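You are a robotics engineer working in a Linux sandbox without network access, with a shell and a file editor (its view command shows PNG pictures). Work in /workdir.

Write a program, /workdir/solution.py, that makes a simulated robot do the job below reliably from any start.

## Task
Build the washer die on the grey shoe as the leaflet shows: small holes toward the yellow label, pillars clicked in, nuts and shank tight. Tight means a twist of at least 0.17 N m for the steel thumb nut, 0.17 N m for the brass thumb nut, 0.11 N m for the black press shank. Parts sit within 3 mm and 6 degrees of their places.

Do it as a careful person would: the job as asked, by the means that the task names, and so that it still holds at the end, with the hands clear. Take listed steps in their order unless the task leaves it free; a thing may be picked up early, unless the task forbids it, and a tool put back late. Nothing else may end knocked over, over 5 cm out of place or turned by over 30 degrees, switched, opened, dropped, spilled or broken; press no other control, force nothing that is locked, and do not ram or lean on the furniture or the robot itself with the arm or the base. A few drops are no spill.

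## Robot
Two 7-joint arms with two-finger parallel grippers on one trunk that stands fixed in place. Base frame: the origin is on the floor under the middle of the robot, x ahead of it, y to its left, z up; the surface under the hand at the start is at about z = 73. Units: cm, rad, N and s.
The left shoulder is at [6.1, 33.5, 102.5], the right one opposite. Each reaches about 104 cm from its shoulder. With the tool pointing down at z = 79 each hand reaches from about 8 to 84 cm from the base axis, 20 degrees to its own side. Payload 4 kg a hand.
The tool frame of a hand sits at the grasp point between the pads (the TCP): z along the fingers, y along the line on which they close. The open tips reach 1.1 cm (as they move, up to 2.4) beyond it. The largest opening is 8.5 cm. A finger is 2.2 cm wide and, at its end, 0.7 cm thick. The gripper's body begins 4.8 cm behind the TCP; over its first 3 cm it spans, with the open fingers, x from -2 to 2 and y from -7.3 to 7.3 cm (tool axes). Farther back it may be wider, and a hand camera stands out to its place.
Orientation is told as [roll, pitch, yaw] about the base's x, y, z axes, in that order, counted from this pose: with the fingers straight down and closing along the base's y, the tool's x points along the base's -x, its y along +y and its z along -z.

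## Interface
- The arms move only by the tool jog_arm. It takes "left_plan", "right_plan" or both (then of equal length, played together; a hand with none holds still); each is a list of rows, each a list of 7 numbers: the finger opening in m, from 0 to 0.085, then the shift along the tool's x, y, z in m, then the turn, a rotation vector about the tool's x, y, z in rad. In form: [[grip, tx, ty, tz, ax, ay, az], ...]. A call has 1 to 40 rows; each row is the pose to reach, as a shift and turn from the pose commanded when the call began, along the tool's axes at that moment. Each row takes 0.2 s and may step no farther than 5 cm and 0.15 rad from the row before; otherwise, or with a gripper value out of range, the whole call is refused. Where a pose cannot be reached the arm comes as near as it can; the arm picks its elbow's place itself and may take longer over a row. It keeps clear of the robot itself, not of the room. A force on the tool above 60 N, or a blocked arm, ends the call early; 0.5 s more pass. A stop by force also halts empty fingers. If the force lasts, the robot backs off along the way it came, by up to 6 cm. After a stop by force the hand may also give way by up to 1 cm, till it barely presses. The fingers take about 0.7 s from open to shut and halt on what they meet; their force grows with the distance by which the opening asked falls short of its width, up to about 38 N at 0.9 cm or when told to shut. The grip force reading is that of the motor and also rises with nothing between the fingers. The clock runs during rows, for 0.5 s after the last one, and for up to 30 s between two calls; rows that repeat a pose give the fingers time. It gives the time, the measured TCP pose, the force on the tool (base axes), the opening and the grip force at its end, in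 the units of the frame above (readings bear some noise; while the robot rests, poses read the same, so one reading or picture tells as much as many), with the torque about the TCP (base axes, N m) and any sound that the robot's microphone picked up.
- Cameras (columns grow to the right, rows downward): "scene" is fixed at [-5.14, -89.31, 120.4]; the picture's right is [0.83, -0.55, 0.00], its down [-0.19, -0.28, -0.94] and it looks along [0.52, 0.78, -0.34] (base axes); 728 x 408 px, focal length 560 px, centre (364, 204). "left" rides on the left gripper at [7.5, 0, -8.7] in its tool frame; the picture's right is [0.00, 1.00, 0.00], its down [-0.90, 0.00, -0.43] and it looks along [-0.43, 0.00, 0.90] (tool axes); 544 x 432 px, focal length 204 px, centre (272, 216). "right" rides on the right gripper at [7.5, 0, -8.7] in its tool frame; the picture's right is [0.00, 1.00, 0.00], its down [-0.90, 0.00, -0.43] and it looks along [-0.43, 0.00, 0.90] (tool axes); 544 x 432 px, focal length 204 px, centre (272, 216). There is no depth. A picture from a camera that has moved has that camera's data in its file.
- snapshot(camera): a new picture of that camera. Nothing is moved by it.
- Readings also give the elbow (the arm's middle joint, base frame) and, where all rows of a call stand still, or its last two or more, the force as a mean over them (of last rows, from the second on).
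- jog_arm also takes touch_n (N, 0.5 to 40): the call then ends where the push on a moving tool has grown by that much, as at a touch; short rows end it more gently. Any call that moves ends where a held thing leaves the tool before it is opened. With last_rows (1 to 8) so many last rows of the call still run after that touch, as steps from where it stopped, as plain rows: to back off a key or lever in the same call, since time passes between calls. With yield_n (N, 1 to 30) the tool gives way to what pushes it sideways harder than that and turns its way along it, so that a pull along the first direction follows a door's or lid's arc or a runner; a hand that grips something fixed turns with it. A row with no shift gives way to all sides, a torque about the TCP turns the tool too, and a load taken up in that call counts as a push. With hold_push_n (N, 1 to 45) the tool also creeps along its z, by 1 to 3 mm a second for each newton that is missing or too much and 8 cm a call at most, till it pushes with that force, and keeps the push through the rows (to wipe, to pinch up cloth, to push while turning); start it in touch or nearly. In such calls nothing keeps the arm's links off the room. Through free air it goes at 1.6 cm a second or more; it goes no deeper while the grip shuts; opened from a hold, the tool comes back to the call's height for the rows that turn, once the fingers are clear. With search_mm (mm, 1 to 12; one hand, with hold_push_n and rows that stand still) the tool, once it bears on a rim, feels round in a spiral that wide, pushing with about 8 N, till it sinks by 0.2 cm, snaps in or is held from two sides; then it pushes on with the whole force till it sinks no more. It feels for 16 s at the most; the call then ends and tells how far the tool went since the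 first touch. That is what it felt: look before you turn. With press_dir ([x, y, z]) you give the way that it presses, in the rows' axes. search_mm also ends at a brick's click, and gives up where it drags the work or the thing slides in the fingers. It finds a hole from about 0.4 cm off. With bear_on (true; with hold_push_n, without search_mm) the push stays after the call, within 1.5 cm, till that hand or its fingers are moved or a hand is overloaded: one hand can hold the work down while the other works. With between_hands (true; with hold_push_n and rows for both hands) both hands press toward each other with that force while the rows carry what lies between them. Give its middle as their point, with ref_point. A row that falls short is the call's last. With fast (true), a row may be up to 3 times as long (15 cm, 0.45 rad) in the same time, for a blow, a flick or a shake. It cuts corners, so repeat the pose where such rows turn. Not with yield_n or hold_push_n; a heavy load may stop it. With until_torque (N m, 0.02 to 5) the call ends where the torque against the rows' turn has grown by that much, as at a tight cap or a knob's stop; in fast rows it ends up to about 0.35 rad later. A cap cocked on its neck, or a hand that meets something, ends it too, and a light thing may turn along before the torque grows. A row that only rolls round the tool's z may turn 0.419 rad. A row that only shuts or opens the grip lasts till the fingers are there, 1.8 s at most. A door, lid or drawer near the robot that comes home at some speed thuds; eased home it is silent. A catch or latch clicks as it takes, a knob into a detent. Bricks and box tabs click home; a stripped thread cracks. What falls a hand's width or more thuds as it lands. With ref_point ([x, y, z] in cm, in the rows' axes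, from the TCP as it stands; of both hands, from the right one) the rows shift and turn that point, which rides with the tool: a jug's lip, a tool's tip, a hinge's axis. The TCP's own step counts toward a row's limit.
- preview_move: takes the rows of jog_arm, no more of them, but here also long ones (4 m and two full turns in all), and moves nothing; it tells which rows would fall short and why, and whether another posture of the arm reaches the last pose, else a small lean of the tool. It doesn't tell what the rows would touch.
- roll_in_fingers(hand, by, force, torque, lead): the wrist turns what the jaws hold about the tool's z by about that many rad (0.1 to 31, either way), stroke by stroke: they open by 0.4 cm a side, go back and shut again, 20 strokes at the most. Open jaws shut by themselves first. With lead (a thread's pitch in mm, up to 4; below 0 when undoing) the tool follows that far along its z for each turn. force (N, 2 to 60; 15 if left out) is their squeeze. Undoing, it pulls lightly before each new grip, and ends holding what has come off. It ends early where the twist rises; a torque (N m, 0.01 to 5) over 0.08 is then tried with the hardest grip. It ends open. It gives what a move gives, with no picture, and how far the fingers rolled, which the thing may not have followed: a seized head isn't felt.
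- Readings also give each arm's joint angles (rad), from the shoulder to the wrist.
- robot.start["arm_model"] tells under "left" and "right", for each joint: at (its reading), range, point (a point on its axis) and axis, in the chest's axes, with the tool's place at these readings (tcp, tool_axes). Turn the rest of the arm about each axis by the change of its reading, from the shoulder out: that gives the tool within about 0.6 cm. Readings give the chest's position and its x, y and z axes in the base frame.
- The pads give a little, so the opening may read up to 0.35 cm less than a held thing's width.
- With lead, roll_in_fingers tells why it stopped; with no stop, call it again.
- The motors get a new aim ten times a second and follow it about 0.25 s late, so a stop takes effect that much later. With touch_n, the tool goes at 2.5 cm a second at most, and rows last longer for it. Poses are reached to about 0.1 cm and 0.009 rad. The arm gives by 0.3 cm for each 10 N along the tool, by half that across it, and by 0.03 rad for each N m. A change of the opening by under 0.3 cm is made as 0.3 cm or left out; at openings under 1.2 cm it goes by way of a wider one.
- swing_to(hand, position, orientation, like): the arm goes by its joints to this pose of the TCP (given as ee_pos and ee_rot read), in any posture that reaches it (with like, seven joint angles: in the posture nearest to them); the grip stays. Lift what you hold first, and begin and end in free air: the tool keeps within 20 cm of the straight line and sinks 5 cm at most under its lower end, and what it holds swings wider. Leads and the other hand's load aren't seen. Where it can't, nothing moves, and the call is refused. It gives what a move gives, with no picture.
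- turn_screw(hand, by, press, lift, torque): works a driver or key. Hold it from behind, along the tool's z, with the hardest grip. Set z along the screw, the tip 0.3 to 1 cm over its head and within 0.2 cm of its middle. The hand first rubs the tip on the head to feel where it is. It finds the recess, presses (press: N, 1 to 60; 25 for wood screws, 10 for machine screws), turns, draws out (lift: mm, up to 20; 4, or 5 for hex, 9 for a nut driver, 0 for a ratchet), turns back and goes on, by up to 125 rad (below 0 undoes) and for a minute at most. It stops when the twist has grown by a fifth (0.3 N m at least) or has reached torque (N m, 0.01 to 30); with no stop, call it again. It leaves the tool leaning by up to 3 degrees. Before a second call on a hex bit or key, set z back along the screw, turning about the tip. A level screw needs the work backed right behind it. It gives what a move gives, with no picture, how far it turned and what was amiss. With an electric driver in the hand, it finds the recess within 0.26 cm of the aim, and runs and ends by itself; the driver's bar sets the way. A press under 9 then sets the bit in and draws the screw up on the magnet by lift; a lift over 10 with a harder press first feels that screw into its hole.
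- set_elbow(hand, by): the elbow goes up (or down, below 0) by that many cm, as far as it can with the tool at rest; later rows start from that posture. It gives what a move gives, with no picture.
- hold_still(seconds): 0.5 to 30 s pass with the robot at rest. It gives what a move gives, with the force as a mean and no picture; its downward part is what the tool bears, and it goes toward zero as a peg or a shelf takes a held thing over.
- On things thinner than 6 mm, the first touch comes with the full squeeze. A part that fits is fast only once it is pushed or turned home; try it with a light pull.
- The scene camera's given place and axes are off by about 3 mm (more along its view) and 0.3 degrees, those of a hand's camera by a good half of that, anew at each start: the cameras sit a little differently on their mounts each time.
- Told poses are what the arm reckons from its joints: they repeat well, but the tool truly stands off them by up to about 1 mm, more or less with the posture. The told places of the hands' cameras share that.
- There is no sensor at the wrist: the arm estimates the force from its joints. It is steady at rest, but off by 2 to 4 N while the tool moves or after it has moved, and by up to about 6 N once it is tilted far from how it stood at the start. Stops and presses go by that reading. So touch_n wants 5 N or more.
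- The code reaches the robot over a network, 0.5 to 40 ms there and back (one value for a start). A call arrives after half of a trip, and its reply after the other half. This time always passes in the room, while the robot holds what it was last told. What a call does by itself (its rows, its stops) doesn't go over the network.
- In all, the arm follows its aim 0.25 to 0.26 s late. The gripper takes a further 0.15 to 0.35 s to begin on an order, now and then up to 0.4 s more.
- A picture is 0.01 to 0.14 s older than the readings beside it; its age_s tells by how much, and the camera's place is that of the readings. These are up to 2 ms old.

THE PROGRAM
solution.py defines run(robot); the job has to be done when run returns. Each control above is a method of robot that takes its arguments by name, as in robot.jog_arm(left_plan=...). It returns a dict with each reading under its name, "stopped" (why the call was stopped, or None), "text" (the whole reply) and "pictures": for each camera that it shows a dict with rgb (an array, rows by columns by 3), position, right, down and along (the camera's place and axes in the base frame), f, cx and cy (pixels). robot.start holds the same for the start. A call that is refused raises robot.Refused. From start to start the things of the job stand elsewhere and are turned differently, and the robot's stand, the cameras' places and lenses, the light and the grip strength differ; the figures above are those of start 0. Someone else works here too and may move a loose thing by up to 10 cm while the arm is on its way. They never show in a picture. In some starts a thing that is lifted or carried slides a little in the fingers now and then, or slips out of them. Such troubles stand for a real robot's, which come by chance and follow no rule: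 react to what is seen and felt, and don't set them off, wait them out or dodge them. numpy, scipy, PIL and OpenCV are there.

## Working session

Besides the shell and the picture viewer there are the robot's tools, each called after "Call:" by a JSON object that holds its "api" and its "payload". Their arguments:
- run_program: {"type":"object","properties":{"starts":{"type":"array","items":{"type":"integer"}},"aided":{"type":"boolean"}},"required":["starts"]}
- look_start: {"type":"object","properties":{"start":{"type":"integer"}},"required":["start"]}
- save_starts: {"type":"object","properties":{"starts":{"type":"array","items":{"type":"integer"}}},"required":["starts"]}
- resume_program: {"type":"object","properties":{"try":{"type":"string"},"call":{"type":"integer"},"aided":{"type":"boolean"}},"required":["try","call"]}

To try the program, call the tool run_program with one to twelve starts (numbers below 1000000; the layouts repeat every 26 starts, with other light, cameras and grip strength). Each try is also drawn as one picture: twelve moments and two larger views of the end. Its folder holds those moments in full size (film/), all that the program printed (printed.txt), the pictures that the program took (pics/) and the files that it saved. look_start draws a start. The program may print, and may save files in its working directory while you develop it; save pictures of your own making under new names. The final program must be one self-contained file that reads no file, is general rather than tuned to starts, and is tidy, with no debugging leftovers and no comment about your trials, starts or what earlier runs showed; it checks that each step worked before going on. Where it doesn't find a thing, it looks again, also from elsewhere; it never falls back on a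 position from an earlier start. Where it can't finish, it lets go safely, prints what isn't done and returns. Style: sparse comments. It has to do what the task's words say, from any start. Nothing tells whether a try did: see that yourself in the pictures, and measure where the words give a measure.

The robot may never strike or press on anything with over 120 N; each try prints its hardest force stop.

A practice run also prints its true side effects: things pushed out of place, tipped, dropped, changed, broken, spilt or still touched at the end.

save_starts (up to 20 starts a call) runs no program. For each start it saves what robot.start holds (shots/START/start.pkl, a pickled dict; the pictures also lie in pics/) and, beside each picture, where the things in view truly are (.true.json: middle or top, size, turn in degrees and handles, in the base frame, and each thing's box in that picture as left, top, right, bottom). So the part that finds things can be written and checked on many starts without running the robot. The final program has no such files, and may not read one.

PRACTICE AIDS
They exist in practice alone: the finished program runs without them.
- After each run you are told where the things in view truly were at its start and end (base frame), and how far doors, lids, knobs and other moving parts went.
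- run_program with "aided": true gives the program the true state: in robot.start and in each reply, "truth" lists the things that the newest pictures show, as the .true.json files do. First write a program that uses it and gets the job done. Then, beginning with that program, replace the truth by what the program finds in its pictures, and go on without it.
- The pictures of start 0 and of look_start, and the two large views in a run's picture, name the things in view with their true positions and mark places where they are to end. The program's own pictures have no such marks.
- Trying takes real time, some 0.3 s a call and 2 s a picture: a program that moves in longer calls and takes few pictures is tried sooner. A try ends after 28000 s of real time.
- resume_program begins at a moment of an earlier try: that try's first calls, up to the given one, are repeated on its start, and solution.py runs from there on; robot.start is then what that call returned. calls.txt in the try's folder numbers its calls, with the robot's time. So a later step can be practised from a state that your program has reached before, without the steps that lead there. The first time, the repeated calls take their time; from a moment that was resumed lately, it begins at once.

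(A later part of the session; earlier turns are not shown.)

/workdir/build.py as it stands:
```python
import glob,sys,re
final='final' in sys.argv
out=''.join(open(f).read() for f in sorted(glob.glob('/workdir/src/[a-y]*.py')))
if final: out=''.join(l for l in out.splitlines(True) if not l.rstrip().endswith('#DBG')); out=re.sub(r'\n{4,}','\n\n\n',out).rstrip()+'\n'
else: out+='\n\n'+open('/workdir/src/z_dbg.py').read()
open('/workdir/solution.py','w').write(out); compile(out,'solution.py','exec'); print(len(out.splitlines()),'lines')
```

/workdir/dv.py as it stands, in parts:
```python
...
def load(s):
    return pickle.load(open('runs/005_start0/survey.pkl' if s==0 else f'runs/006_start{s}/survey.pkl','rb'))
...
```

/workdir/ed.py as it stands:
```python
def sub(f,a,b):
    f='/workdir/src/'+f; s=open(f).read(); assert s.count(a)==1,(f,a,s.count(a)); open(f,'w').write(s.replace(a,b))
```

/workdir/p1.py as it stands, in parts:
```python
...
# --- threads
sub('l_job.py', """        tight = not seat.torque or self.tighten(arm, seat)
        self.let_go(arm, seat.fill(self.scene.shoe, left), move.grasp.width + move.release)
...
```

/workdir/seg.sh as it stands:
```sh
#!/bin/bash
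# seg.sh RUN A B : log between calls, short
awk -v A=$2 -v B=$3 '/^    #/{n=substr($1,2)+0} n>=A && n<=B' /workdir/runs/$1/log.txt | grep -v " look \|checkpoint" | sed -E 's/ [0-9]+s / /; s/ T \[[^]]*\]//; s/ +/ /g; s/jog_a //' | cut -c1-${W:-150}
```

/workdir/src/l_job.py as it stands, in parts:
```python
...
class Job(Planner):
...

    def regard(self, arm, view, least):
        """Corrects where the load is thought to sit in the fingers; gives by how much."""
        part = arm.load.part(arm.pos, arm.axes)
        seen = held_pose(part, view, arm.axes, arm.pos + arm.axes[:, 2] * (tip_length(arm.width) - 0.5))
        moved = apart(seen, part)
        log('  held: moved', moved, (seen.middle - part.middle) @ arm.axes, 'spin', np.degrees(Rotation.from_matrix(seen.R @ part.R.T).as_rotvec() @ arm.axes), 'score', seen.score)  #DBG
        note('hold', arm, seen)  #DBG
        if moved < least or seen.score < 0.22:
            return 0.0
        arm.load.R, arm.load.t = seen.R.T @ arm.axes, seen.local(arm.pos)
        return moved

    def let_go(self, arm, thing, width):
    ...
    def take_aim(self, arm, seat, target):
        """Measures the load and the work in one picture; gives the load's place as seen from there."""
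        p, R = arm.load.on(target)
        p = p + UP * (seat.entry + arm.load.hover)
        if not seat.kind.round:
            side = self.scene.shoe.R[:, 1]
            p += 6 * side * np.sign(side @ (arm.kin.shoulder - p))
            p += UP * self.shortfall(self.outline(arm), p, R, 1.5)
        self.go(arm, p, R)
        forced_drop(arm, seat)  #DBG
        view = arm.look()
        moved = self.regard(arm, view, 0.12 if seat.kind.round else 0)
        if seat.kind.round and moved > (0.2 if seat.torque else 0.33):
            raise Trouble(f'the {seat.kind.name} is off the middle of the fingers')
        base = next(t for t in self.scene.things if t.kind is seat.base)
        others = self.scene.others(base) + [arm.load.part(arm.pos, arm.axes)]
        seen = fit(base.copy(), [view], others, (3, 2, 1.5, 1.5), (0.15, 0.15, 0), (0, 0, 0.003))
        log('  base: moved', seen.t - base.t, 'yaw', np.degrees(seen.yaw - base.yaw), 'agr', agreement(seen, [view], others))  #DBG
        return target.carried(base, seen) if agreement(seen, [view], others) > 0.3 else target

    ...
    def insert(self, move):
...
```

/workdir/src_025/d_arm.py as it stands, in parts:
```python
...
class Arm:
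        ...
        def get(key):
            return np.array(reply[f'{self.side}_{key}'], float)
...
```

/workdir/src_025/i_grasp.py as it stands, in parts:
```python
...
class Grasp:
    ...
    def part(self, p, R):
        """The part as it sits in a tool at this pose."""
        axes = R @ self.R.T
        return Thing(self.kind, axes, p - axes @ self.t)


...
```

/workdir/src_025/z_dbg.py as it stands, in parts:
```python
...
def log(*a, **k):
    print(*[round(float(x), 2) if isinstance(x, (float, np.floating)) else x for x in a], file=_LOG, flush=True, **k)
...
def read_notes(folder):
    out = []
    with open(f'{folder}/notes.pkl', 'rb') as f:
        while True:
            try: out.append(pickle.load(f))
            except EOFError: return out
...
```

```bash
cd /workdir && cat > r5.py <<'EOF'
from an import *
import re
def V(s): return np.array(s.split(),float)
rows=[]
key=sys.argv[1]
for d in sorted(sum([glob.glob(f'runs/{p}*') for p in sys.argv[2:]],[])):
    holds={x[1]:x for x in read_notes(d) if x[0]=='hold'}
    cur=None
    for l in open(d+'/log.txt'):
        if l.startswith('    #'): n=int(l.split()[0][1:])
        if l.startswith('MOVE'): cur={'run':d[5:8]+d[-2:],'k':l[6:7]} if key in l[:26] and ' seat ' in l else None
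        if cur is None: continue
        b=re.findall(r'\[([^]]*)\]',l)
        if l.startswith('  seen'): cur['seen']=V(b[1])
        if l.startswith('  gripped'): cur['off']=V(b[0])
        if l.startswith('  held'): cur['held']=V(b[0]); cur['R']=holds[n][4]; cur['side']=holds[n][2][0]; cur['mount']=holds[n][5]
        if l.startswith('  base'): cur['base']=V(b[0])
        if l.startswith('  feel'): cur['xy']=np.r_[V(b[0]),0]; cur['h']=max(cur.get('h',0),int(l.split()[1]))
        if l.startswith(('  pushed','LOST','TROUBLE','  sits')):
            if 'xy' in cur: cur['ok']=l.startswith('  '); rows.append(cur)
            cur=None
pickle.dump(rows,open('/tmp/rows.pkl','wb'))
for c in rows:
    R=c['R']; print(c['run'],c['k'],c['side'],'ok ' if c['ok'] else 'BAD','h%2d'%c['h'],'xy',(c['xy']@R)[:2],'held',c['held'][:2],'base',(c['base']@R)[:2],'yaw %4.0f'%np.degrees(np.arctan2(-R[1,0],-R[0,0])),'lean %.2f'%np.arccos(-R[2,2]))
EOF
python3 r5.py "die ring [" 020 024 025 | tail -58; cat > /tmp/g.py <<'EOF'
import pickle,numpy as np
np.set_printoptions(precision=3,suppress=True)
rows=[c for c in pickle.load(open('/tmp/rows.pkl','rb')) if c['ok'] and np.linalg.norm(c['held'])<0.12]
print(len(rows))
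for k in (0,1):
    y=np.array([(c['xy']@c['R'])[k] for c in rows]); A=np.array([[1,c['held'][k],(c['base']@c['R'])[k],c['off'][k]] for c in rows])
    w=np.linalg.lstsq(A,y,rcond=None)[0]; print('tool',k,'mean',y.mean().round(3),'sd',y.std().round(3),'w',w,'res',(y-A@w).std().round(3))
for s in 'lr':
    y=np.array([c['xy'][:2] for c in rows if c['side']==s]); print(s,y.mean(0),y.std(0))
EOF
python3 /tmp/g.py
```

```text
02427 s l ok  h 0 xy [0.02 0.02] held [-0.02  0.07] base [-0.01 -0.05] yaw   30 lean 0.00
02429 l r ok  h 0 xy [0.02 0.07] held [ 0.06 -0.03] base [ 0.08 -0.01] yaw -120 lean 0.00
02429 s r ok  h 2 xy [0.03 0.07] held [-0.05 -0.07] base [0.16 0.01] yaw -120 lean 0.01
02430 l r ok  h 0 xy [-0.   -0.02] held [-0.05 -0.02] base [-0.09  0.03] yaw -120 lean 0.00
02430 s r ok  h 4 xy [-0.04 -0.02] held [ 0.02 -0.02] base [-0.04  0.05] yaw -120 lean 0.00
02431 l l ok  h 0 xy [ 0.04 -0.02] held [ 0.06 -0.  ] base [0.02 0.01] yaw  120 lean 0.00
02431 s r ok  h 0 xy [0.04 0.02] held [-0.04 -0.  ] base [-0.03 -0.04] yaw  -15 lean 0.00
02432 l l ok  h 0 xy [0.   0.02] held [-0.01 -0.02] base [ 0.03 -0.04] yaw  105 lean 0.00
02432 s r ok  h 0 xy [ 0.03 -0.03] held [-0.04 -0.05] base [-0.05 -0.06] yaw  105 lean 0.00
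02435 l r ok  h 3 xy [0.03 0.02] held [-0.03  0.  ] base [ 0.07 -0.04] yaw -120 lean 0.00
02435 s r BAD h28 xy [-0.02  0.08] held [0.04 0.02] base [0.07 0.  ] yaw -135 lean 0.00
02435 s l ok  h 0 xy [-0.01  0.04] held [-0.04  0.04] base [ 0.01 -0.05] yaw   45 lean 0.00
02436 l r ok  h 6 xy [ 0.1  -0.03] held [-0.04 -0.02] base [0.01 0.08] yaw -135 lean 0.00
02436 s l BAD h25 xy [0.02 0.06] held [-0.03  0.  ] base [0.04 0.01] yaw  105 lean 0.00
02436 s l ok  h 0 xy [ 0.06 -0.  ] held [-0.11  0.02] base [0.03 0.01] yaw  105 lean 0.00
02437 l r ok  h 9 xy [-0.01  0.05] held [-0.   -0.03] base [-0.16  0.07] yaw  105 lean 0.00
02437 s r ok  h 0 xy [0.02 0.03] held [-0.06 -0.01] base [-0.16  0.07] yaw  105 lean 0.00
02438 l r BAD h12 xy [-0.04  0.  ] held [0.04 0.02] base [-0.1  -0.03] yaw  -60 lean 0.00
02438 l r ok  h 2 xy [-0.06  0.02] held [ 0.02 -0.02] base [-0.07 -0.1 ] yaw  -60 lean 0.00
02438 s l ok  h22 xy [-0.05 -0.02] held [-0.03 -0.06] base [-0.01  0.06] yaw  135 lean 0.00
02440 l r ok  h22 xy [-0.1   0.08] held [ 0.04 -0.02] base [0.   0.05] yaw   90 lean 0.00
02440 l r ok  h 0 xy [-0.01 -0.01] held [ 0.02 -0.03] base [-0.04  0.09] yaw   90 lean 0.00
02440 s r ok  h 0 xy [ 0.01 -0.01] held [-0.01  0.01] base [-0.01  0.08] yaw   90 lean 0.00
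02470 l l ok  h 0 xy [ 0.02 -0.04] held [0.03 0.  ] base [0.01 0.03] yaw   45 lean 0.00
02470 s r ok  h 1 xy [ 0.02 -0.02] held [-0.03 -0.01] base [-0.1   0.01] yaw -135 lean 0.00
02476 l l ok  h 0 xy [-0.03 -0.03] held [ 0.06 -0.04] base [-0.05  0.02] yaw   90 lean 0.00
02476 s l ok  h 4 xy [-0.03 -0.08] held [-0.02  0.04] base [-0.02 -0.03] yaw  -90 lean 0.00
02527 l r ok  h 0 xy [0.01 0.01] held [-0.02 -0.01] base [-0.04 -0.01] yaw  135 lean 0.00
02527 s l ok  h 0 xy [0.   0.01] held [0.05 0.01] base [ 0.03 -0.02] yaw  180 lean 0.00
02542 l r ok  h 9 xy [-0.02  0.08] held [0.11 0.01] base [-0.08 -0.03] yaw  105 lean 0.00
02542 s r ok  h 2 xy [0.03 0.01] held [-0.    0.01] base [-0.13 -0.03] yaw  105 lean 0.00
02543 l r ok  h 4 xy [-0.03 -0.06] held [-0.02  0.07] base [-0.08 -0.02] yaw -135 lean 0.00
02543 s r ok  h 9 xy [-0.08 -0.02] held [-0.01  0.03] base [-0.07  0.03] yaw -150 lean 0.00
02547 l l ok  h 4 xy [-0.04  0.04] held [-0.05 -0.01] base [ 0.01 -0.02] yaw  135 lean 0.00
02547 s r ok  h 0 xy [0. 0.] held [0.03 0.  ] base [-0.02 -0.07] yaw  165 lean 0.00
02549 l l BAD h26 xy [ 0.13 -0.1 ] held [-0.04 -0.  ] base [-0.1   0.05] yaw  120 lean 0.00
02549 l l ok  h 0 xy [ 0.03 -0.01] held [0.05 0.01] base [-0.05  0.06] yaw  120 lean 0.00
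02549 s l ok  h 0 xy [0.03 0.03] held [-0.05 -0.01] base [-0.01 -0.  ] yaw  120 lean 0.00
02560 l r ok  h 0 xy [0.03 0.  ] held [0.02 0.01] base [-0.04 -0.04] yaw -135 lean 0.00
02560 s r ok  h 1 xy [0.06 0.02] held [-0.12 -0.02] base [-0.04 -0.05] yaw -135 lean 0.00
02565 l l ok  h 0 xy [ 0.05 -0.01] held [0.   0.01] base [ 0.01 -0.01] yaw  135 lean 0.00
02565 s l BAD h28 xy [-0.02 -0.16] held [-0.09  0.  ] base [-0.03  0.01] yaw   -0 lean 0.00
02565 s l ok  h14 xy [0.04 0.03] held [-0.   -0.02] base [-0.01  0.01] yaw   -0 lean 0.00
02567 l r ok  h12 xy [-0.01  0.04] held [ 0.01 -0.03] base [-0.08 -0.11] yaw  135 lean 0.00
02567 s l ok  h 0 xy [-0.04 -0.02] held [0.02 0.03] base [-0.04 -0.02] yaw  135 lean 0.00
02571 l l BAD h12 xy [0.08 0.03] held [-0.09 -0.01] base [0.01 0.01] yaw   75 lean 0.00
02571 l l ok  h 1 xy [-0.01 -0.02] held [-0.  0.] base [0.05 0.1 ] yaw   75 lean 0.00
02571 s l ok  h 0 xy [0.04 0.02] held [-0.04 -0.04] base [ 0.02 -0.04] yaw   75 lean 0.00
02572 l l ok  h12 xy [0.07 0.03] held [-0.02 -0.05] base [-0.05  0.05] yaw   75 lean 0.00
02572 s l BAD h14 xy [-0.1   0.03] held [ 0.04 -0.02] base [-0.01 -0.02] yaw   75 lean 0.01
02572 s l ok  h14 xy [-0.07  0.08] held [ 0.04 -0.04] base [-0.04 -0.02] yaw   75 lean 0.00
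02574 l r ok  h 2 xy [0.05 0.01] held [-0.01 -0.03] base [ 0.   -0.13] yaw  135 lean 0.00
02574 s r ok  h 0 xy [ 0.01 -0.  ] held [ 0.02 -0.02] base [-0.   -0.08] yaw  165 lean 0.00
02577 l r ok  h 0 xy [0.02 0.  ] held [-0.04  0.03] base [0.02 0.04] yaw -105 lean 0.00
02577 s r BAD h28 xy [-0.07 -0.04] held [-0.12  0.02] base [0.   0.05] yaw -105 lean 0.00
02577 s r BAD h15 xy [-0.08  0.02] held [0.02 0.02] base [ 0.02 -0.03] yaw -105 lean 0.00
02577 s r BAD h28 xy [-0.07  0.03] held [0.02 0.02] base [-0.01 -0.02] yaw -105 lean 0.00
02577 s r ok  h28 xy [-0.12 -0.04] held [0.01 0.01] base [-0.02  0.01] yaw -105 lean 0.00
75
tool 0 mean -0.002 sd 0.053 w [-0.004 -0.571  0.045 -0.047] res 0.047
tool 1 mean 0.007 sd 0.035 w [ 0.006 -0.435 -0.107  0.131] res 0.032
l [-0.02   0.001] [0.045 0.042]
r [-0.009  0.001] [0.044 0.044]
```

```bash
cd /workdir && cat > /tmp/e.py <<'EOF'
import sys; sys.path.insert(0,'/workdir')
from ed import sub
sub('l_job.py',"""    def regard(self, arm, view, least):""","""    def regard(self, arm, view, least=0.0):""")
sub('l_job.py',"""            return 0.0
        arm.load.R, arm.load.t""","""            return 0.0
        if part.kind.round and moved < 0.12:  # so little is as likely an error of the fit
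            seen.t = (seen.t + part.t) / 2
        arm.load.R, arm.load.t""")
sub('l_job.py',"self.regard(arm, view, 0.12 if seat.kind.round else 0)","self.regard(arm, view)")
EOF
python3 /tmp/e.py; python3 build.py; W=170 ./seg.sh 025_start49 144 157;  W=170 ./seg.sh 025_start74 185 203 | grep -v swing
```

```text
2354 lines
 #144 l [62.2 13.81 80.19] F [-0.1 0. -1.5] w 8.53 t 299 
 sits die plate [0.01 0.01 0.1 ] tilt 0.46 agr 0.72
MOVE <large die ring [60.24 1.87 73.98] tilt 21 yaw 5.3 s 0.48> right <large die ring [48. 22. 73.6] tilt 0 yaw 120.0 s 0.00> cost 4.32 slant 0.25 across 0.5 low 0.55 pla
 #146 l swing [48.1 29.94 90.09] F [ 0.2 -0.1 -1. ] w 8.53 t 308 
 #147 l swing [34.04 46.04 99.98] F [ 0.6 -0.9 -0.1] w 8.53 t 316 
 #148 r [ 34.02 -46. 99.97] F [-0.5 -1.2 -1.7] w 6.52 t 317 
 #149 r swing [ 46.66 -22.16 91.42] F [-0.1 -0.1 -1.3] w 6.52 t 321 
 #150 r swing [59.32 1.77 82.8 ] F [0.1 0.1 0.1] w 6.52 t 324 
 seen <large die ring [60.27 1.9 73.98] tilt 21 yaw -14.3 s 0.48> moved [ 0.04 0.03 -0. ]
 #152 r [59.36 2.07 78.73] F [-0.2 1.6 0.9] w 4.32 t 326 
 #153 r {'touch_n': 6} [59.39 1.85 77.36] F [-1.6 -1.9 -0.6] w 4.32 t 328 stopped in row 5 (right hand): touch
 #154 r {'touch_n': 6} [59.37 1.87 77.36] F [-1.8 -2.3 0.2] w 4.32 t 329 stopped in row 3 (right hand): touch
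 #155 r [59.37 2.05 82.39] F [-0.1 -0.9 -1.6] w 4.32 t 330 
LOST the large die ring could not be reached
 #156 r [59.37 2.04 82.35] F [ 0.1 -0.6 -1.5] w 8.5 t 332 
 #157 r swing [60.23 3.58 90.66] F [-1.4 0.5 -2.2] w 8.5 t 335 
 sits large die ring [ 0.02 -0.05 0.01] tilt 0.34 agr 0.82
MOVE <small die ring [ 54.94 -43.95 73.6 ] tilt 0 yaw -0.0 s 0.78> right seat cost 0.67 slant 0 across 0 low 0.55 play 1.8
 #188 r [ 33.97 -45.98 100.01] F [0.1 0. 0. ] w 5.62 t 415 
 seen <small die ring [ 54.92 -43.86 73.6 ] tilt 0 yaw -0.0 s 0.72> moved [-0.02 0.08 -0. ]
 #191 r [ 54.88 -43.88 77.34] F [-0.3 -0.3 -0.5] w 3.38 t 422 
 #192 r {'touch_n': 6} [ 54.9 -43.89 75.94] F [-1. 1. -0.5] w 3.38 t 424 
 #193 r [ 54.89 -43.89 75.95] F [-1. 1. -0.6] w 0.0 t 425 
 #194 r [ 54.89 -43.89 75.95] F [-1. 1. -0.5] w 3.38 t 426 
 #195 r [ 54.91 -43.85 80.97] F [-0.7 0.5 -1.4] w 3.38 t 428 
LOST the small die ring was not between the fingers
 #196 r [ 54.9 -43.84 80.94] F [-0.8 0.5 -1.4] w 8.53 t 429 
search 15 [<small die ring [ 45.31 -44.74 73.6 ] tilt 0 yaw 0.0 s 0.75>] missing []
faint [] missing []
MOVE <small die ring [ 45.31 -44.74 73.6 ] tilt 0 yaw 0.0 s 0.75> right seat cost 0.47 slant 0 across 0 low 0.55 play 1.8
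 #203 r [ 56.13 -45.12 90.64] F [-1.8 1.2 -0.3] w 5.65 t 446 
```

Call:
{"api": "run_program", "payload": {"starts": [100,101,102,103,104,105,106,107,108,109,110,111]}}

```text
start 100: the program ran to its end; ended at 2712 s after 1004 calls; force stops 0; side effects: none; picture: runs/029_start100/film.png
truly, at the start (base frame, cm): steel die plate middle [34.0, 18.8, 73.6], turned -65.0 degrees; small die ring middle [54.9, -43.9, 73.6], turned 3.0 degrees; large die ring middle [44.2, -40.4, 73.6], turned 150.0 degrees; blue stripper plate middle [59.5, 55.5, 73.5], turned -20.0 degrees; long punch plate middle [38.7, 37.6, 75.1], turned 130.0 degrees; green spacer plate middle [45.2, 16.9, 73.4], turned -103.0 degrees; red top plate middle [63.5, 33.5, 73.6], turned -73.0 degrees; small round punch middle [76.9, -18.4, 75.4], turned -101.0 degrees; large round punch middle [84.8, -28.2, 75.4], turned 58.0 degrees; yellow die spring middle [76.1, -35.1, 75.0], turned 46.0 degrees; brass guide bush middle [62.2, -41.3, 75.0], turned 140.0 degrees; yellow die spring middle [65.0, -25.9, 75.9], turned -49.0 degrees; brass guide bush middle [48.6, -3.7, 74.3], turned 39.0 degrees; steel thumb nut middle [46.5, 19.2, 74.5], turned 49.0 degrees; brass thumb nut middle [46.1, -20.9, 73.7], turned 17.0 degrees; guide pillar middle [70.0, -10.0, 78.9], turned -90.0 degrees
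truly, at the end (base frame, cm): steel die plate middle [57.2, 9.0, 75.8], turned -90.0 degrees; blue stripper plate middle [57.2, 9.0, 76.9], turned -90.0 degrees; long punch plate middle [57.2, 9.0, 81.9], turned -90.0 degrees; green spacer plate middle [57.2, 9.0, 81.4], turned -90.0 degrees; red top plate middle [57.2, 9.0, 82.4], turned -90.0 degrees; small round punch middle [55.8, 9.0, 79.3], turned -169.0 degrees; yellow die spring middle [57.1, 1.0, 77.2], turned 167.0 degrees; brass guide bush middle [57.2, 1.0, 81.2], turned 156.0 degrees; yellow die spring middle [57.2, 17.0, 77.2], turned -15.0 degrees; brass guide bush middle [57.2, 17.1, 81.2], turned -15.0 degrees; steel thumb nut middle [57.2, 5.0, 78.1], turned 161.0 degrees; brass thumb nut middle [57.2, 5.0, 83.7], turned 50.0 degrees; guide pillar middle [57.2, 17.0, 78.6], turned -150.0 degrees; steel thumb nut middle [57.2, 13.0, 78.1], turned 152.0 degrees; brass thumb nut middle [57.2, 13.0, 83.7], turned 136.0 degrees; guide pillar middle [57.2, 1.0, 78.6], turned -120.0 degrees
The die is built.

start 101: the program ran to its end; ended at 2345 s after 875 calls; force stops 0; side effects: none; picture: runs/029_start101/film.png
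truly, at the start (base frame, cm): steel die plate middle [57.8, 39.8, 73.6], turned -68.0 degrees; small die ring middle [50.4, -0.6, 73.6], turned -41.0 degrees; large die ring middle [60.3, 1.9, 74.1], turned -160.0 degrees; blue stripper plate middle [43.6, 42.1, 73.5], turned -15.0 degrees; long punch plate middle [74.9, 40.9, 75.1], turned -97.0 degrees; green spacer plate middle [48.5, 7.7, 73.4], turned 84.0 degrees; red top plate middle [66.6, 40.2, 73.6], turned -90.0 degrees; small round punch middle [72.2, 6.4, 75.4], turned -118.0 degrees; large round punch middle [67.8, -15.6, 76.3], turned -179.0 degrees; yellow die spring middle [45.2, -26.1, 75.0], turned -96.0 degrees; brass guide bush middle [74.6, 17.8, 75.0], turned -78.0 degrees; yellow die spring middle [62.2, -32.4, 75.0], turned 48.0 degrees; brass guide bush middle [44.2, -15.9, 75.0], turned 77.0 degrees; steel thumb nut middle [73.0, 2.1, 73.7], turned -95.0 degrees; brass thumb nut middle [82.0, -16.6, 73.7], turned -20.0 degrees; guide pillar middle [75.0, -5.0, 78.9], turned -90.0 degrees
truly, at the end (base frame, cm): steel die plate middle [62.2, 14.0, 75.8], turned -90.0 degrees; blue stripper plate middle [62.2, 14.0, 76.9], turned -90.0 degrees; long punch plate middle [62.2, 14.0, 81.9], turned -90.0 degrees; green spacer plate middle [62.2, 14.0, 81.4], turned -90.0 degrees; red top plate middle [62.2, 14.0, 82.4], turned 90.0 degrees; yellow die spring middle [62.2, 22.0, 77.2], turned -126.0 degrees; brass guide bush middle [62.2, 22.0, 81.2], turned -94.0 degrees; brass guide bush middle [62.2, 6.0, 81.2], turned 92.0 degrees; brass thumb nut middle [62.2, 18.0, 83.7], turned 71.0 degrees; guide pillar middle [62.2, 22.0, 78.6], turned -150.0 degrees; brass thumb nut middle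 [62.2, 10.0, 83.7], turned 76.0 degrees; guide pillar middle [62.2, 6.0, 78.6], turned -30.0 degrees; black press shank middle [62.2, 14.0, 84.6], turned -73.0 degrees; orange washer pack middle [52.0, -63.5, 74.8], turned 0.0 degrees; green anchor pack middle [46.0, -71.5, 74.8], turned 3.0 degrees; yellow nut pack middle [58.5, -71.5, 74.8], turned -3.0 degrees
The die is built.

start 102: the program ran to its end; ended at 2491 s after 942 calls; force stops 0; side effects: none; picture: runs/029_start102/film.png
truly, at the start (base frame, cm): steel die plate middle [49.4, 16.4, 73.6], turned -97.0 degrees; small die ring middle [61.9, -31.1, 73.6], turned 88.0 degrees; large die ring middle [81.0, -23.5, 73.6], turned -86.0 degrees; blue stripper plate middle [52.4, 35.0, 73.5], turned 130.0 degrees; long punch plate middle [74.4, 36.4, 75.1], turned -91.0 degrees; green spacer plate middle [77.0, 19.0, 73.4], turned -91.0 degrees; red top plate middle [66.6, 44.1, 73.6], turned 90.0 degrees; small round punch middle [43.4, -10.7, 75.4], turned -12.0 degrees; large round punch middle [59.2, 0.5, 74.1], turned -177.0 degrees; yellow die spring middle [86.7, -13.3, 75.0], turned -141.0 degrees; brass guide bush middle [42.3, 0.7, 75.0], turned 89.0 degrees; yellow die spring middle [74.6, 5.6, 75.0], turned 21.0 degrees; brass guide bush middle [71.1, -33.3, 75.0], turned -1.0 degrees; steel thumb nut middle [70.6, 16.8, 73.7], turned -121.0 degrees; brass thumb nut middle [83.8, -8.1, 73.7], turned -2.0 degrees; guide pillar middle [75.0, -5.0, 78.9], turned -90.0 degrees
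truly, at the end (base frame, cm): steel die plate middle [62.2, 14.0, 75.8], turned -90.0 degrees; blue stripper plate middle [62.2, 14.0, 76.9], turned -90.0 degrees; long punch plate middle [62.3, 13.9, 81.9], turned -90.0 degrees; green spacer plate middle [62.3, 13.9, 81.4], turned -90.0 degrees; red top plate middle [62.3, 13.9, 82.4], turned 90.0 degrees; brass guide bush middle [62.2, 6.0, 81.2], turned 74.0 degrees; yellow die spring middle [62.2, 6.0, 77.2], turned -24.0 degrees; brass guide bush middle [62.2, 22.0, 81.2], turned -16.0 degrees; brass thumb nut middle [62.3, 17.9, 83.7], turned -112.0 degrees; guide pillar middle [62.2, 22.0, 78.6], turned -150.0 degrees; brass thumb nut middle [62.3, 9.9, 83.7], turned -78.0 degrees; guide pillar middle [62.2, 6.0, 78.6], turned -30.0 degrees; black press shank middle [62.3, 13.9, 84.6], turned 127.0 degrees; orange washer pack middle [52.0, -63.5, 74.8], turned 0.0 degrees; green anchor pack middle [46.0, -71.5, 74.8], turned 3.0 degrees; yellow nut pack middle [58.5, -71.5, 74.8], turned -3.0 degrees
The die is built.

start 103: the program ran to its end; ended at 2555 s after 939 calls; force stops 0; side effects: none; picture: runs/029_start103/film.png
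truly, at the start (base frame, cm): steel die plate middle [52.6, 19.5, 73.6], turned -158.0 degrees; small die ring middle [72.2, -29.3, 74.5], turned 85.0 degrees; large die ring middle [48.7, -45.9, 73.6], turned 60.0 degrees; blue stripper plate middle [47.7, 35.3, 73.5], turned 43.0 degrees; long punch plate middle [76.1, 21.2, 75.1], turned -90.0 degrees; green spacer plate middle [47.8, -12.7, 73.4], turned 46.0 degrees; red top plate middle [67.0, 32.8, 73.6], turned 81.0 degrees; small round punch middle [48.2, 4.0, 75.4], turned -148.0 degrees; large round punch middle [59.0, -34.0, 76.3], turned -47.0 degrees; yellow die spring middle [74.4, -11.8, 74.3], turned 177.0 degrees; brass guide bush middle [57.3, -17.5, 75.9], turned -109.0 degrees; yellow die spring middle [57.7, -28.4, 75.9], turned -101.0 degrees; brass guide bush middle [41.3, -29.1, 75.0], turned -170.0 degrees; steel thumb nut middle [46.3, -22.8, 73.7], turned 26.0 degrees; brass thumb nut middle [70.2, -42.2, 74.2], turned -86.0 degrees; guide pillar middle [76.0, -17.5, 78.9], turned -91.0 degrees
truly, at the end (base frame, cm): steel die plate middle [62.2, -1.0, 75.8], turned -90.0 degrees; blue stripper plate middle [62.3, -1.0, 76.9], turned -90.0 degrees; long punch plate middle [62.2, -1.0, 81.9], turned -90.0 degrees; green spacer plate middle [62.2, -1.0, 81.4], turned -91.0 degrees; red top plate middle [62.2, -1.0, 82.4], turned 90.0 degrees; small round punch middle [60.8, -1.0, 79.3], turned 46.0 degrees; yellow die spring middle [62.2, 7.0, 77.2], turned 16.0 degrees; brass guide bush middle [62.2, -9.0, 81.2], turned 145.0 degrees; yellow die spring middle [62.3, -8.9, 77.2], turned -176.0 degrees; brass guide bush middle [62.2, 7.0, 81.2], turned 114.0 degrees; steel thumb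 nut middle [62.2, -5.0, 78.1], turned -23.0 degrees; brass thumb nut middle [62.2, -5.0, 83.7], turned -55.0 degrees; guide pillar middle [62.2, 7.0, 78.6], turned 14.0 degrees; steel thumb nut middle [62.2, 3.0, 78.1], turned -165.0 degrees; brass thumb nut middle [62.2, 3.0, 83.7], turned -139.0 degrees; guide pillar middle [62.2, -9.0, 78.6], turned -57.0 degrees
The die is built.

start 104: the program ran to its end; ended at 2203 s after 791 calls; force stops 0; side effects: none; picture: runs/029_start104/film.png
truly, at the start (base frame, cm): steel die plate middle [31.6, 13.8, 73.6], turned 159.0 degrees; small die ring middle [70.1, -50.5, 73.6], turned 115.0 degrees; large die ring middle [65.6, -41.0, 74.5], turned 171.0 degrees; blue stripper plate middle [56.4, 26.7, 73.5], turned 85.0 degrees; long punch plate middle [68.7, 28.4, 75.1], turned -93.0 degrees; green spacer plate middle [43.4, -14.4, 73.4], turned 126.0 degrees; red top plate middle [45.5, 30.7, 73.6], turned -88.0 degrees; small round punch middle [59.1, -48.3, 75.4], turned -27.0 degrees; large round punch middle [38.2, -24.4, 75.4], turned 0.0 degrees; yellow die spring middle [42.5, -1.2, 75.0], turned 169.0 degrees; brass guide bush middle [43.5, -39.9, 75.0], turned 110.0 degrees; yellow die spring middle [66.7, -13.2, 75.0], turned 2.0 degrees; brass guide bush middle [31.1, -24.6, 75.0], turned 78.0 degrees; steel thumb nut middle [51.9, -19.2, 74.6], turned 58.0 degrees; brass thumb nut middle [70.7, -5.1, 73.7], turned 90.0 degrees; guide pillar middle [70.0, -20.0, 78.9], turned -90.0 degrees
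truly, at the end (base frame, cm): steel die plate middle [57.2, -1.0, 75.8], turned -90.0 degrees; blue stripper plate middle [57.2, -1.0, 76.9], turned -90.0 degrees; long punch plate middle [57.3, -1.0, 81.9], turned -90.0 degrees; green spacer plate middle [57.3, -1.0, 81.4], turned -90.0 degrees; red top plate middle [57.3, -1.0, 82.4], turned 90.0 degrees; small round punch middle [55.8, -1.0, 79.3], turned -73.0 degrees; large round punch middle [58.1, -1.0, 79.3], turned 48.0 degrees; yellow die spring middle [57.2, -9.0, 77.2], turned 124.0 degrees; brass guide bush middle [57.2, 7.0, 81.2], turned 138.0 degrees; yellow die spring middle [57.2, 7.0, 77.2], turned -28.0 degrees; brass guide bush middle [57.2, -9.0, 81.2], turned -73.0 degrees; steel thumb nut middle [57.2, 3.0, 78.1], turned -65.0 degrees; brass thumb nut middle [57.3, -5.0, 83.7], turned -39.0 degrees; guide pillar middle [57.2, -9.0, 78.6], turned -15.0 degrees; steel thumb nut middle [57.2, -5.0, 78.1], turned 177.0 degrees; brass thumb nut middle [57.3, 3.0, 83.7], turned -60.0 degrees
The die is built.

start 105: the program ran to its end; ended at 2237 s after 811 calls; force stops 0; side effects: none; picture: runs/029_start105/film.png
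truly, at the start (base frame, cm): steel die plate middle [69.6, 17.2, 73.6], turned -9.0 degrees; small die ring middle [48.8, 13.0, 73.6], turned 20.0 degrees; large die ring middle [56.8, -24.5, 74.5], turned -91.0 degrees; blue stripper plate middle [44.3, 39.9, 73.5], turned -70.0 degrees; long punch plate middle [70.6, 38.4, 75.1], turned -92.0 degrees; green spacer plate middle [35.9, 12.1, 73.4], turned 11.0 degrees; red top plate middle [58.7, 36.8, 73.6], turned -70.0 degrees; small round punch middle [77.7, -31.8, 75.4], turned 118.0 degrees; large round punch middle [46.5, -11.1, 75.4], turned 72.0 degrees; yellow die spring middle [60.8, -36.8, 74.3], turned -177.0 degrees; brass guide bush middle [67.0, 3.6, 75.0], turned -7.0 degrees; yellow die spring middle [55.6, -7.1, 75.9], turned 23.0 degrees; brass guide bush middle [51.9, -19.3, 75.9], turned -43.0 degrees; steel thumb nut middle [71.4, -1.6, 73.7], turned -146.0 degrees; brass thumb nut middle [41.7, -30.6, 73.7], turned -68.0 degrees; guide pillar middle [70.0, -10.0, 78.9], turned -90.0 degrees
truly, at the end (base frame, cm): steel die plate middle [57.2, 9.0, 75.8], turned -90.0 degrees; blue stripper plate middle [57.2, 9.0, 76.9], turned -90.0 degrees; long punch plate middle [57.2, 9.0, 81.9], turned -90.0 degrees; green spacer plate middle [57.2, 9.0, 81.4], turned -90.0 degrees; red top plate middle [57.2, 9.0, 82.4], turned 90.0 degrees; small round punch middle [55.8, 9.0, 79.3], turned 56.0 degrees; large round punch middle [58.1, 9.0, 79.3], turned -33.0 degrees; yellow die spring middle [57.2, 17.0, 77.2], turned 43.0 degrees; brass guide bush middle [57.2, 1.0, 81.2], turned -53.0 degrees; yellow die spring middle [57.2, 1.0, 77.2], turned 37.0 degrees; brass guide bush middle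 [57.2, 17.0, 81.2], turned -119.0 degrees; steel thumb nut middle [57.2, 5.0, 78.1], turned -102.0 degrees; brass thumb nut middle [57.2, 13.0, 83.7], turned 114.0 degrees; guide pillar middle [57.2, 17.0, 78.6], turned -150.0 degrees; steel thumb nut middle [57.2, 13.0, 78.1], turned 88.0 degrees; brass thumb nut middle [57.2, 5.0, 83.7], turned -171.0 degrees
The die is built.

start 106: the program ran to its end; ended at 2307 s after 810 calls; force stops 0; side effects: none; picture: runs/029_start106/film.png
truly, at the start (base frame, cm): steel die plate middle [50.5, 42.9, 73.6], turned 3.0 degrees; small die ring middle [59.1, -23.6, 74.5], turned 101.0 degrees; large die ring middle [51.1, -14.5, 74.5], turned -164.0 degrees; blue stripper plate middle [42.5, 31.2, 73.5], turned 147.0 degrees; long punch plate middle [71.2, 42.5, 75.1], turned -87.0 degrees; green spacer plate middle [69.1, 15.9, 73.4], turned 68.0 degrees; red top plate middle [63.5, 39.7, 73.6], turned -90.0 degrees; small round punch middle [68.4, 24.4, 75.4], turned 154.0 degrees; large round punch middle [58.6, -36.6, 75.4], turned 157.0 degrees; yellow die spring middle [54.7, 2.0, 75.0], turned -45.0 degrees; brass guide bush middle [34.8, -17.3, 75.0], turned -171.0 degrees; yellow die spring middle [69.2, 5.7, 75.0], turned 8.0 degrees; brass guide bush middle [53.2, -27.5, 75.9], turned -78.0 degrees; steel thumb nut middle [63.3, -19.7, 74.6], turned 155.0 degrees; brass thumb nut middle [31.3, -3.8, 73.7], turned 146.0 degrees; guide pillar middle [70.2, -6.9, 78.9], turned -90.0 degrees
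truly, at the end (base frame, cm): steel die plate middle [57.2, 14.0, 75.8], turned -90.0 degrees; blue stripper plate middle [57.2, 14.0, 76.9], turned -90.0 degrees; long punch plate middle [57.2, 14.0, 81.9], turned -90.0 degrees; green spacer plate middle [57.2, 14.0, 81.4], turned -90.0 degrees; red top plate middle [57.2, 14.0, 82.4], turned 90.0 degrees; small round punch middle [55.8, 14.0, 79.3], turned 34.0 degrees; yellow die spring middle [57.1, 22.1, 77.2], turned -90.0 degrees; brass guide bush middle [57.2, 6.0, 81.2], turned -170.0 degrees; yellow die spring middle [57.2, 6.1, 77.2], turned -96.0 degrees; brass guide bush middle [57.2, 22.0, 81.2], turned 165.0 degrees; steel thumb nut middle [57.2, 18.0, 78.1], turned 112.0 degrees; brass thumb nut middle [57.2, 10.0, 83.7], turned 149.0 degrees; guide pillar middle [57.2, 22.0, 78.6], turned 135.0 degrees; steel thumb nut middle [57.2, 10.0, 78.1], turned -35.0 degrees; brass thumb nut middle [57.2, 18.0, 83.7], turned -118.0 degrees; guide pillar middle [57.2, 6.0, 78.6], turned -90.0 degrees
The die is built.

start 107: the program ran to its end; ended at 2830 s after 1042 calls; force stops 0; side effects: none; picture: runs/029_start107/film.png
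truly, at the start (base frame, cm): steel die plate middle [39.4, -4.0, 73.6], turned 169.0 degrees; small die ring middle [36.3, -42.4, 73.6], turned -13.0 degrees; large die ring middle [76.5, -47.0, 73.6], turned -144.0 degrees; blue stripper plate middle [46.8, 26.9, 73.5], turned -1.0 degrees; long punch plate middle [69.7, 22.9, 75.1], turned -93.0 degrees; green spacer plate middle [67.6, -6.4, 73.4], turned 109.0 degrees; red top plate middle [60.0, 16.9, 73.6], turned 94.0 degrees; small round punch middle [52.0, -41.2, 76.3], turned -120.0 degrees; large round punch middle [63.8, -29.4, 76.3], turned -87.0 degrees; yellow die spring middle [75.1, -10.6, 75.0], turned 111.0 degrees; brass guide bush middle [44.2, -9.7, 75.0], turned 58.0 degrees; yellow die spring middle [68.5, -54.8, 75.0], turned 36.0 degrees; brass guide bush middle [37.2, -16.7, 75.0], turned -172.0 degrees; steel thumb nut middle [44.7, -22.4, 73.7], turned -26.0 degrees; brass thumb nut middle [84.6, -38.6, 73.7], turned 49.0 degrees; guide pillar middle [70.0, -25.0, 78.9], turned -90.0 degrees
truly, at the end (base frame, cm): steel die plate middle [57.2, -5.9, 75.8], turned -90.0 degrees; blue stripper plate middle [57.2, -5.9, 76.9], turned -90.0 degrees; long punch plate middle [57.2, -6.0, 81.9], turned -90.0 degrees; green spacer plate middle [57.2, -6.1, 81.4], turned -91.0 degrees; red top plate middle [57.2, -6.0, 82.4], turned -90.0 degrees; small round punch middle [55.8, -6.0, 79.3], turned 56.0 degrees; large round punch middle [58.1, -6.0, 79.3], turned -38.0 degrees; yellow die spring middle [57.2, 2.1, 77.2], turned 111.0 degrees; brass guide bush middle [57.2, 2.0, 81.2], turned 165.0 degrees; yellow die spring middle [57.2, -13.9, 77.2], turned 68.0 degrees; brass guide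 bush middle [57.2, -14.0, 81.2], turned 135.0 degrees; steel thumb nut middle [57.2, -10.0, 78.1], turned -131.0 degrees; brass thumb nut middle [57.2, -10.0, 83.7], turned -25.0 degrees; guide pillar middle [57.2, 2.0, 78.6], turned 135.0 degrees; steel thumb nut middle [57.2, -2.0, 78.1], turned -164.0 degrees; brass thumb nut middle [57.3, -2.0, 83.7], turned -42.0 degrees
The die is built.

start 108: the program ran to its end; ended at 2403 s after 919 calls; force stops 0; side effects: none; picture: runs/029_start108/film.png
truly, at the start (base frame, cm): steel die plate middle [39.9, 10.3, 73.6], turned -54.0 degrees; small die ring middle [86.4, -39.3, 73.6], turned 96.0 degrees; large die ring middle [78.9, -17.0, 73.6], turned 122.0 degrees; blue stripper plate middle [46.9, 30.2, 73.5], turned -145.0 degrees; long punch plate middle [75.0, 20.6, 75.1], turned -92.0 degrees; green spacer plate middle [51.9, 2.8, 73.4], turned -126.0 degrees; red top plate middle [63.8, 23.3, 73.6], turned -98.0 degrees; small round punch middle [37.3, -29.7, 75.4], turned -38.0 degrees; large round punch middle [43.2, -49.7, 75.4], turned -92.0 degrees; yellow die spring middle [52.7, -22.7, 75.0], turned 85.0 degrees; brass guide bush middle [54.5, -15.8, 75.0], turned -167.0 degrees; yellow die spring middle [73.3, -6.0, 75.0], turned 14.0 degrees; brass guide bush middle [44.4, -36.4, 75.0], turned 165.0 degrees; steel thumb nut middle [83.9, -52.4, 73.7], turned 29.0 degrees; brass thumb nut middle [48.0, -7.4, 73.7], turned -52.0 degrees; guide pillar middle [75.0, -25.0, 78.9], turned -90.0 degrees
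truly, at the end (base frame, cm): steel die plate middle [62.2, -6.0, 75.8], turned -90.0 degrees; blue stripper plate middle [62.2, -6.0, 76.9], turned -90.0 degrees; long punch plate middle [62.3, -5.9, 81.9], turned -90.0 degrees; green spacer plate middle [62.3, -6.0, 81.4], turned -90.0 degrees; red top plate middle [62.3, -5.9, 82.4], turned -90.0 degrees; small round punch middle [60.8, -5.9, 79.3], turned -36.0 degrees; yellow die spring middle [62.2, -14.0, 77.2], turned -126.0 degrees; brass guide bush middle [62.2, -14.0, 81.2], turned -94.0 degrees; yellow die spring middle [62.2, 2.0, 77.2], turned 45.0 degrees; steel thumb nut middle [62.2, -2.0, 78.1], turned 161.0 degrees; brass thumb nut middle [62.3, -1.9, 83.7], turned -8.0 degrees; guide pillar middle [62.2, 2.0, 78.6], turned -60.0 degrees; steel thumb nut middle [62.2, -10.0, 78.1], turned -105.0 degrees; brass thumb nut middle [62.2, -9.9, 83.7], turned 47.0 degrees; guide pillar middle [62.2, -14.0, 78.6], turned 15.0 degrees; black press shank middle [62.3, -5.9, 84.6], turned 99.0 degrees
The die is built.

start 109: the program ran to its end; ended at 2240 s after 815 calls; force stops 0; side effects: none; picture: runs/029_start109/film.png
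truly, at the start (base frame, cm): steel die plate middle [43.6, 32.2, 73.6], turned 100.0 degrees; small die ring middle [62.7, -14.1, 74.5], turned -68.0 degrees; large die ring middle [37.0, -7.8, 73.6], turned 126.0 degrees; blue stripper plate middle [39.4, 51.7, 73.5], turned -5.0 degrees; long punch plate middle [69.2, 32.6, 75.1], turned 99.0 degrees; green spacer plate middle [41.9, 13.9, 73.4], turned 166.0 degrees; red top plate middle [58.3, 43.0, 73.6], turned 75.0 degrees; small round punch middle [53.3, -11.7, 76.3], turned 161.0 degrees; large round punch middle [50.9, -29.0, 76.3], turned -12.0 degrees; yellow die spring middle [43.9, -23.4, 75.0], turned -173.0 degrees; brass guide bush middle [68.9, 4.5, 75.0], turned -74.0 degrees; yellow die spring middle [46.4, -18.0, 74.2], turned 97.0 degrees; brass guide bush middle [80.5, -18.8, 75.0], turned -54.0 degrees; steel thumb nut middle [43.0, -2.9, 73.7], turned 3.0 degrees; brass thumb nut middle [41.5, 2.5, 73.7], turned -63.0 degrees; guide pillar middle [70.0, -10.0, 78.9], turned -90.0 degrees
truly, at the end (base frame, cm): steel die plate middle [57.2, 9.0, 75.8], turned -90.0 degrees; blue stripper plate middle [57.2, 9.0, 76.9], turned -90.0 degrees; long punch plate middle [57.2, 9.0, 81.9], turned -91.0 degrees; green spacer plate middle [57.2, 9.0, 81.4], turned -90.0 degrees; red top plate middle [57.2, 9.0, 82.4], turned -90.0 degrees; large round punch middle [58.1, 9.0, 79.3], turned -147.0 degrees; brass guide bush middle [57.2, 1.0, 81.2], turned -18.0 degrees; yellow die spring middle [57.2, 17.0, 77.2], turned -149.0 degrees; brass guide bush middle [57.2, 17.0, 81.2], turned 6.0 degrees; brass thumb nut middle [57.2, 5.0, 83.7], turned 75.0 degrees; guide pillar middle [57.2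, 17.0, 78.6], turned -150.0 degrees; brass thumb nut middle [57.2, 13.0, 83.7], turned 6.0 degrees; guide pillar middle [57.2, 1.0, 78.6], turned -60.0 degrees; black press shank middle [57.2, 9.0, 84.6], turned 141.0 degrees; orange washer pack middle [47.0, -68.5, 74.8], turned 0.0 degrees; green anchor pack middle [41.0, -76.5, 74.8], turned 3.0 degrees
The die is built.

start 110: the program ran to its end; ended at 2164 s after 792 calls; force stops 0; side effects: none; picture: runs/029_start110/film.png
truly, at the start (base frame, cm): steel die plate middle [36.2, 1.4, 73.6], turned -142.0 degrees; small die ring middle [51.8, -19.0, 73.6], turned 123.0 degrees; large die ring middle [49.7, -33.6, 74.2], turned 54.0 degrees; blue stripper plate middle [46.9, 30.9, 73.5], turned 113.0 degrees; long punch plate middle [70.4, 11.7, 75.1], turned -90.0 degrees; green spacer plate middle [69.1, -9.4, 73.4], turned -35.0 degrees; red top plate middle [61.5, 23.1, 73.6], turned -101.0 degrees; small round punch middle [70.0, -17.5, 75.4], turned -2.0 degrees; large round punch middle [64.0, -13.6, 75.4], turned -127.0 degrees; yellow die spring middle [64.0, 4.2, 75.0], turned 108.0 degrees; brass guide bush middle [45.8, -3.6, 75.0], turned -125.0 degrees; yellow die spring middle [53.6, -38.1, 75.9], turned -101.0 degrees; brass guide bush middle [65.9, -26.1, 75.9], turned -159.0 degrees; steel thumb nut middle [68.2, -57.2, 73.7], turned -64.0 degrees; brass thumb nut middle [78.6, -46.2, 73.7], turned -169.0 degrees; guide pillar middle [70.0, -25.0, 78.9], turned -90.0 degrees
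truly, at the end (base frame, cm): steel die plate middle [57.2, -6.0, 75.8], turned -90.0 degrees; blue stripper plate middle [57.2, -5.9, 76.9], turned -90.0 degrees; long punch plate middle [57.2, -5.9, 81.9], turned -90.0 degrees; green spacer plate middle [57.3, -5.9, 81.4], turned -91.0 degrees; red top plate middle [57.2, -5.9, 82.4], turned 90.0 degrees; small round punch middle [55.8, -5.9, 79.3], turned -108.0 degrees; large round punch middle [58.1, -5.9, 79.3], turned -67.0 degrees; yellow die spring middle [57.3, -13.9, 77.2], turned 137.0 degrees; brass guide bush middle [57.2, 2.0, 81.2], turned 131.0 degrees; yellow die spring middle [57.2, 2.0, 77.2], turned -57.0 degrees; brass guide bush middle [57.2, -14.0, 81.2], turned -115.0 degrees; brass thumb nut middle [57.2, -9.9, 83.7], turned 133.0 degrees; guide pillar middle [57.2, 2.0, 78.6], turned -60.0 degrees; steel thumb nut middle [57.2, -10.0, 78.1], turned -107.0 degrees; brass thumb nut middle [57.3, -1.9, 83.7], turned 172.0 degrees; guide pillar middle [57.2, -14.0, 78.6], turned 15.0 degrees
The die is built.

start 111: the program ran to its end; ended at 2253 s after 829 calls; force stops 0; side effects: none; picture: runs/029_start111/film.png
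truly, at the start (base frame, cm): steel die plate middle [53.3, 30.0, 73.6], turned -95.0 degrees; small die ring middle [80.7, 11.2, 73.6], turned 80.0 degrees; large die ring middle [63.3, -3.3, 74.2], turned 71.0 degrees; blue stripper plate middle [48.5, 44.4, 73.5], turned 85.0 degrees; long punch plate middle [75.7, 37.3, 75.1], turned -96.0 degrees; green spacer plate middle [74.0, 15.0, 73.4], turned 73.0 degrees; red top plate middle [63.6, 37.3, 73.6], turned -98.0 degrees; small round punch middle [39.8, -22.8, 75.4], turned 177.0 degrees; large round punch middle [81.1, -21.4, 75.4], turned 32.0 degrees; yellow die spring middle [88.8, -22.4, 75.0], turned -172.0 degrees; brass guide bush middle [71.3, -37.1, 75.0], turned 144.0 degrees; yellow die spring middle [50.5, 12.3, 75.0], turned -6.0 degrees; brass guide bush middle [35.0, -13.9, 75.0], turned 154.0 degrees; steel thumb nut middle [37.9, 0.2, 73.7], turned 160.0 degrees; brass thumb nut middle [52.5, -6.8, 73.7], turned -56.0 degrees; guide pillar middle [75.0, -10.0, 78.9], turned -90.0 degrees
truly, at the end (base frame, cm): steel die plate middle [62.2, 9.0, 75.8], turned -90.0 degrees; blue stripper plate middle [62.2, 9.0, 76.9], turned -90.0 degrees; long punch plate middle [62.3, 9.0, 81.9], turned -90.0 degrees; green spacer plate middle [62.3, 9.0, 81.4], turned -90.0 degrees; red top plate middle [62.2, 9.0, 82.4], turned -91.0 degrees; yellow die spring middle [62.2, 1.0, 77.2], turned -126.0 degrees; brass guide bush middle [62.2, 1.0, 81.2], turned -96.0 degrees; brass guide bush middle [62.2, 17.0, 81.2], turned 79.0 degrees; brass thumb nut middle [62.2, 5.0, 83.7], turned 141.0 degrees; guide pillar middle [62.2, 17.0, 78.6], turned -75.0 degrees; brass thumb nut middle [62.3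, 13.0, 83.7], turned -43.0 degrees; guide pillar middle [62.2, 1.0, 78.6], turned -60.0 degrees; black press shank middle [62.2, 9.0, 84.6], turned 141.0 degrees; orange washer pack middle [52.0, -68.5, 74.8], turned 0.0 degrees; green anchor pack middle [46.0, -76.5, 74.8], turned 3.0 degrees
The die is built.
```

```bash
cd /workdir; cat > tr.sh <<'EOF'
#!/bin/bash
# tr.sh RUNPREFIX : troubles per start
for d in /workdir/runs/$1_*; do echo "== ${d##*start}: $(awk '/^    #/{n=$1} /^(LOST|TROUBLE|refused|look failed|MOVE slide|gone)/{sub(/^(LOST|TROUBLE) the /,""); printf "%s %s; ", n, substr($0,1,50)}' $d/log.txt)"; done | cut -c1-${W:-700}
EOF
chmod +x tr.sh; ./tr.sh 029
```

```text
== 100: #196 large die ring did not go in; #295 stripper plate slipped out; #307 gone [<steel thumb nut [46.43 19.2  74.5 ] tilt 0 ; #414 steel thumb nut slipped out; #541 die spring slipped out; #699 punch plate slipped out; #918 brass thumb nut slipped out; 
== 101: #119 die plate was not between the fingers; 
== 102: #736 MOVE slide <spacer plate [77.03 19.05 73.4 ] tilt ; 
== 103: #212 stripper plate slipped out; #387 guide pillar did not go in; #563 punch plate slipped out; #872 press shank slipped out; 
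== 104: 
== 105: 
== 106: 
== 107: #189 large die ring slipped out; #276 stripper plate slipped out; #301 steel thumb nut slipped out; #343 steel thumb nut was not between the fingers; #387 steel thumb nut was not between the fingers; #885 brass thumb nut did not go in; #938 brass thumb nut slipped out; 
== 108: 
== 109: 
== 110: 
== 111: 
```

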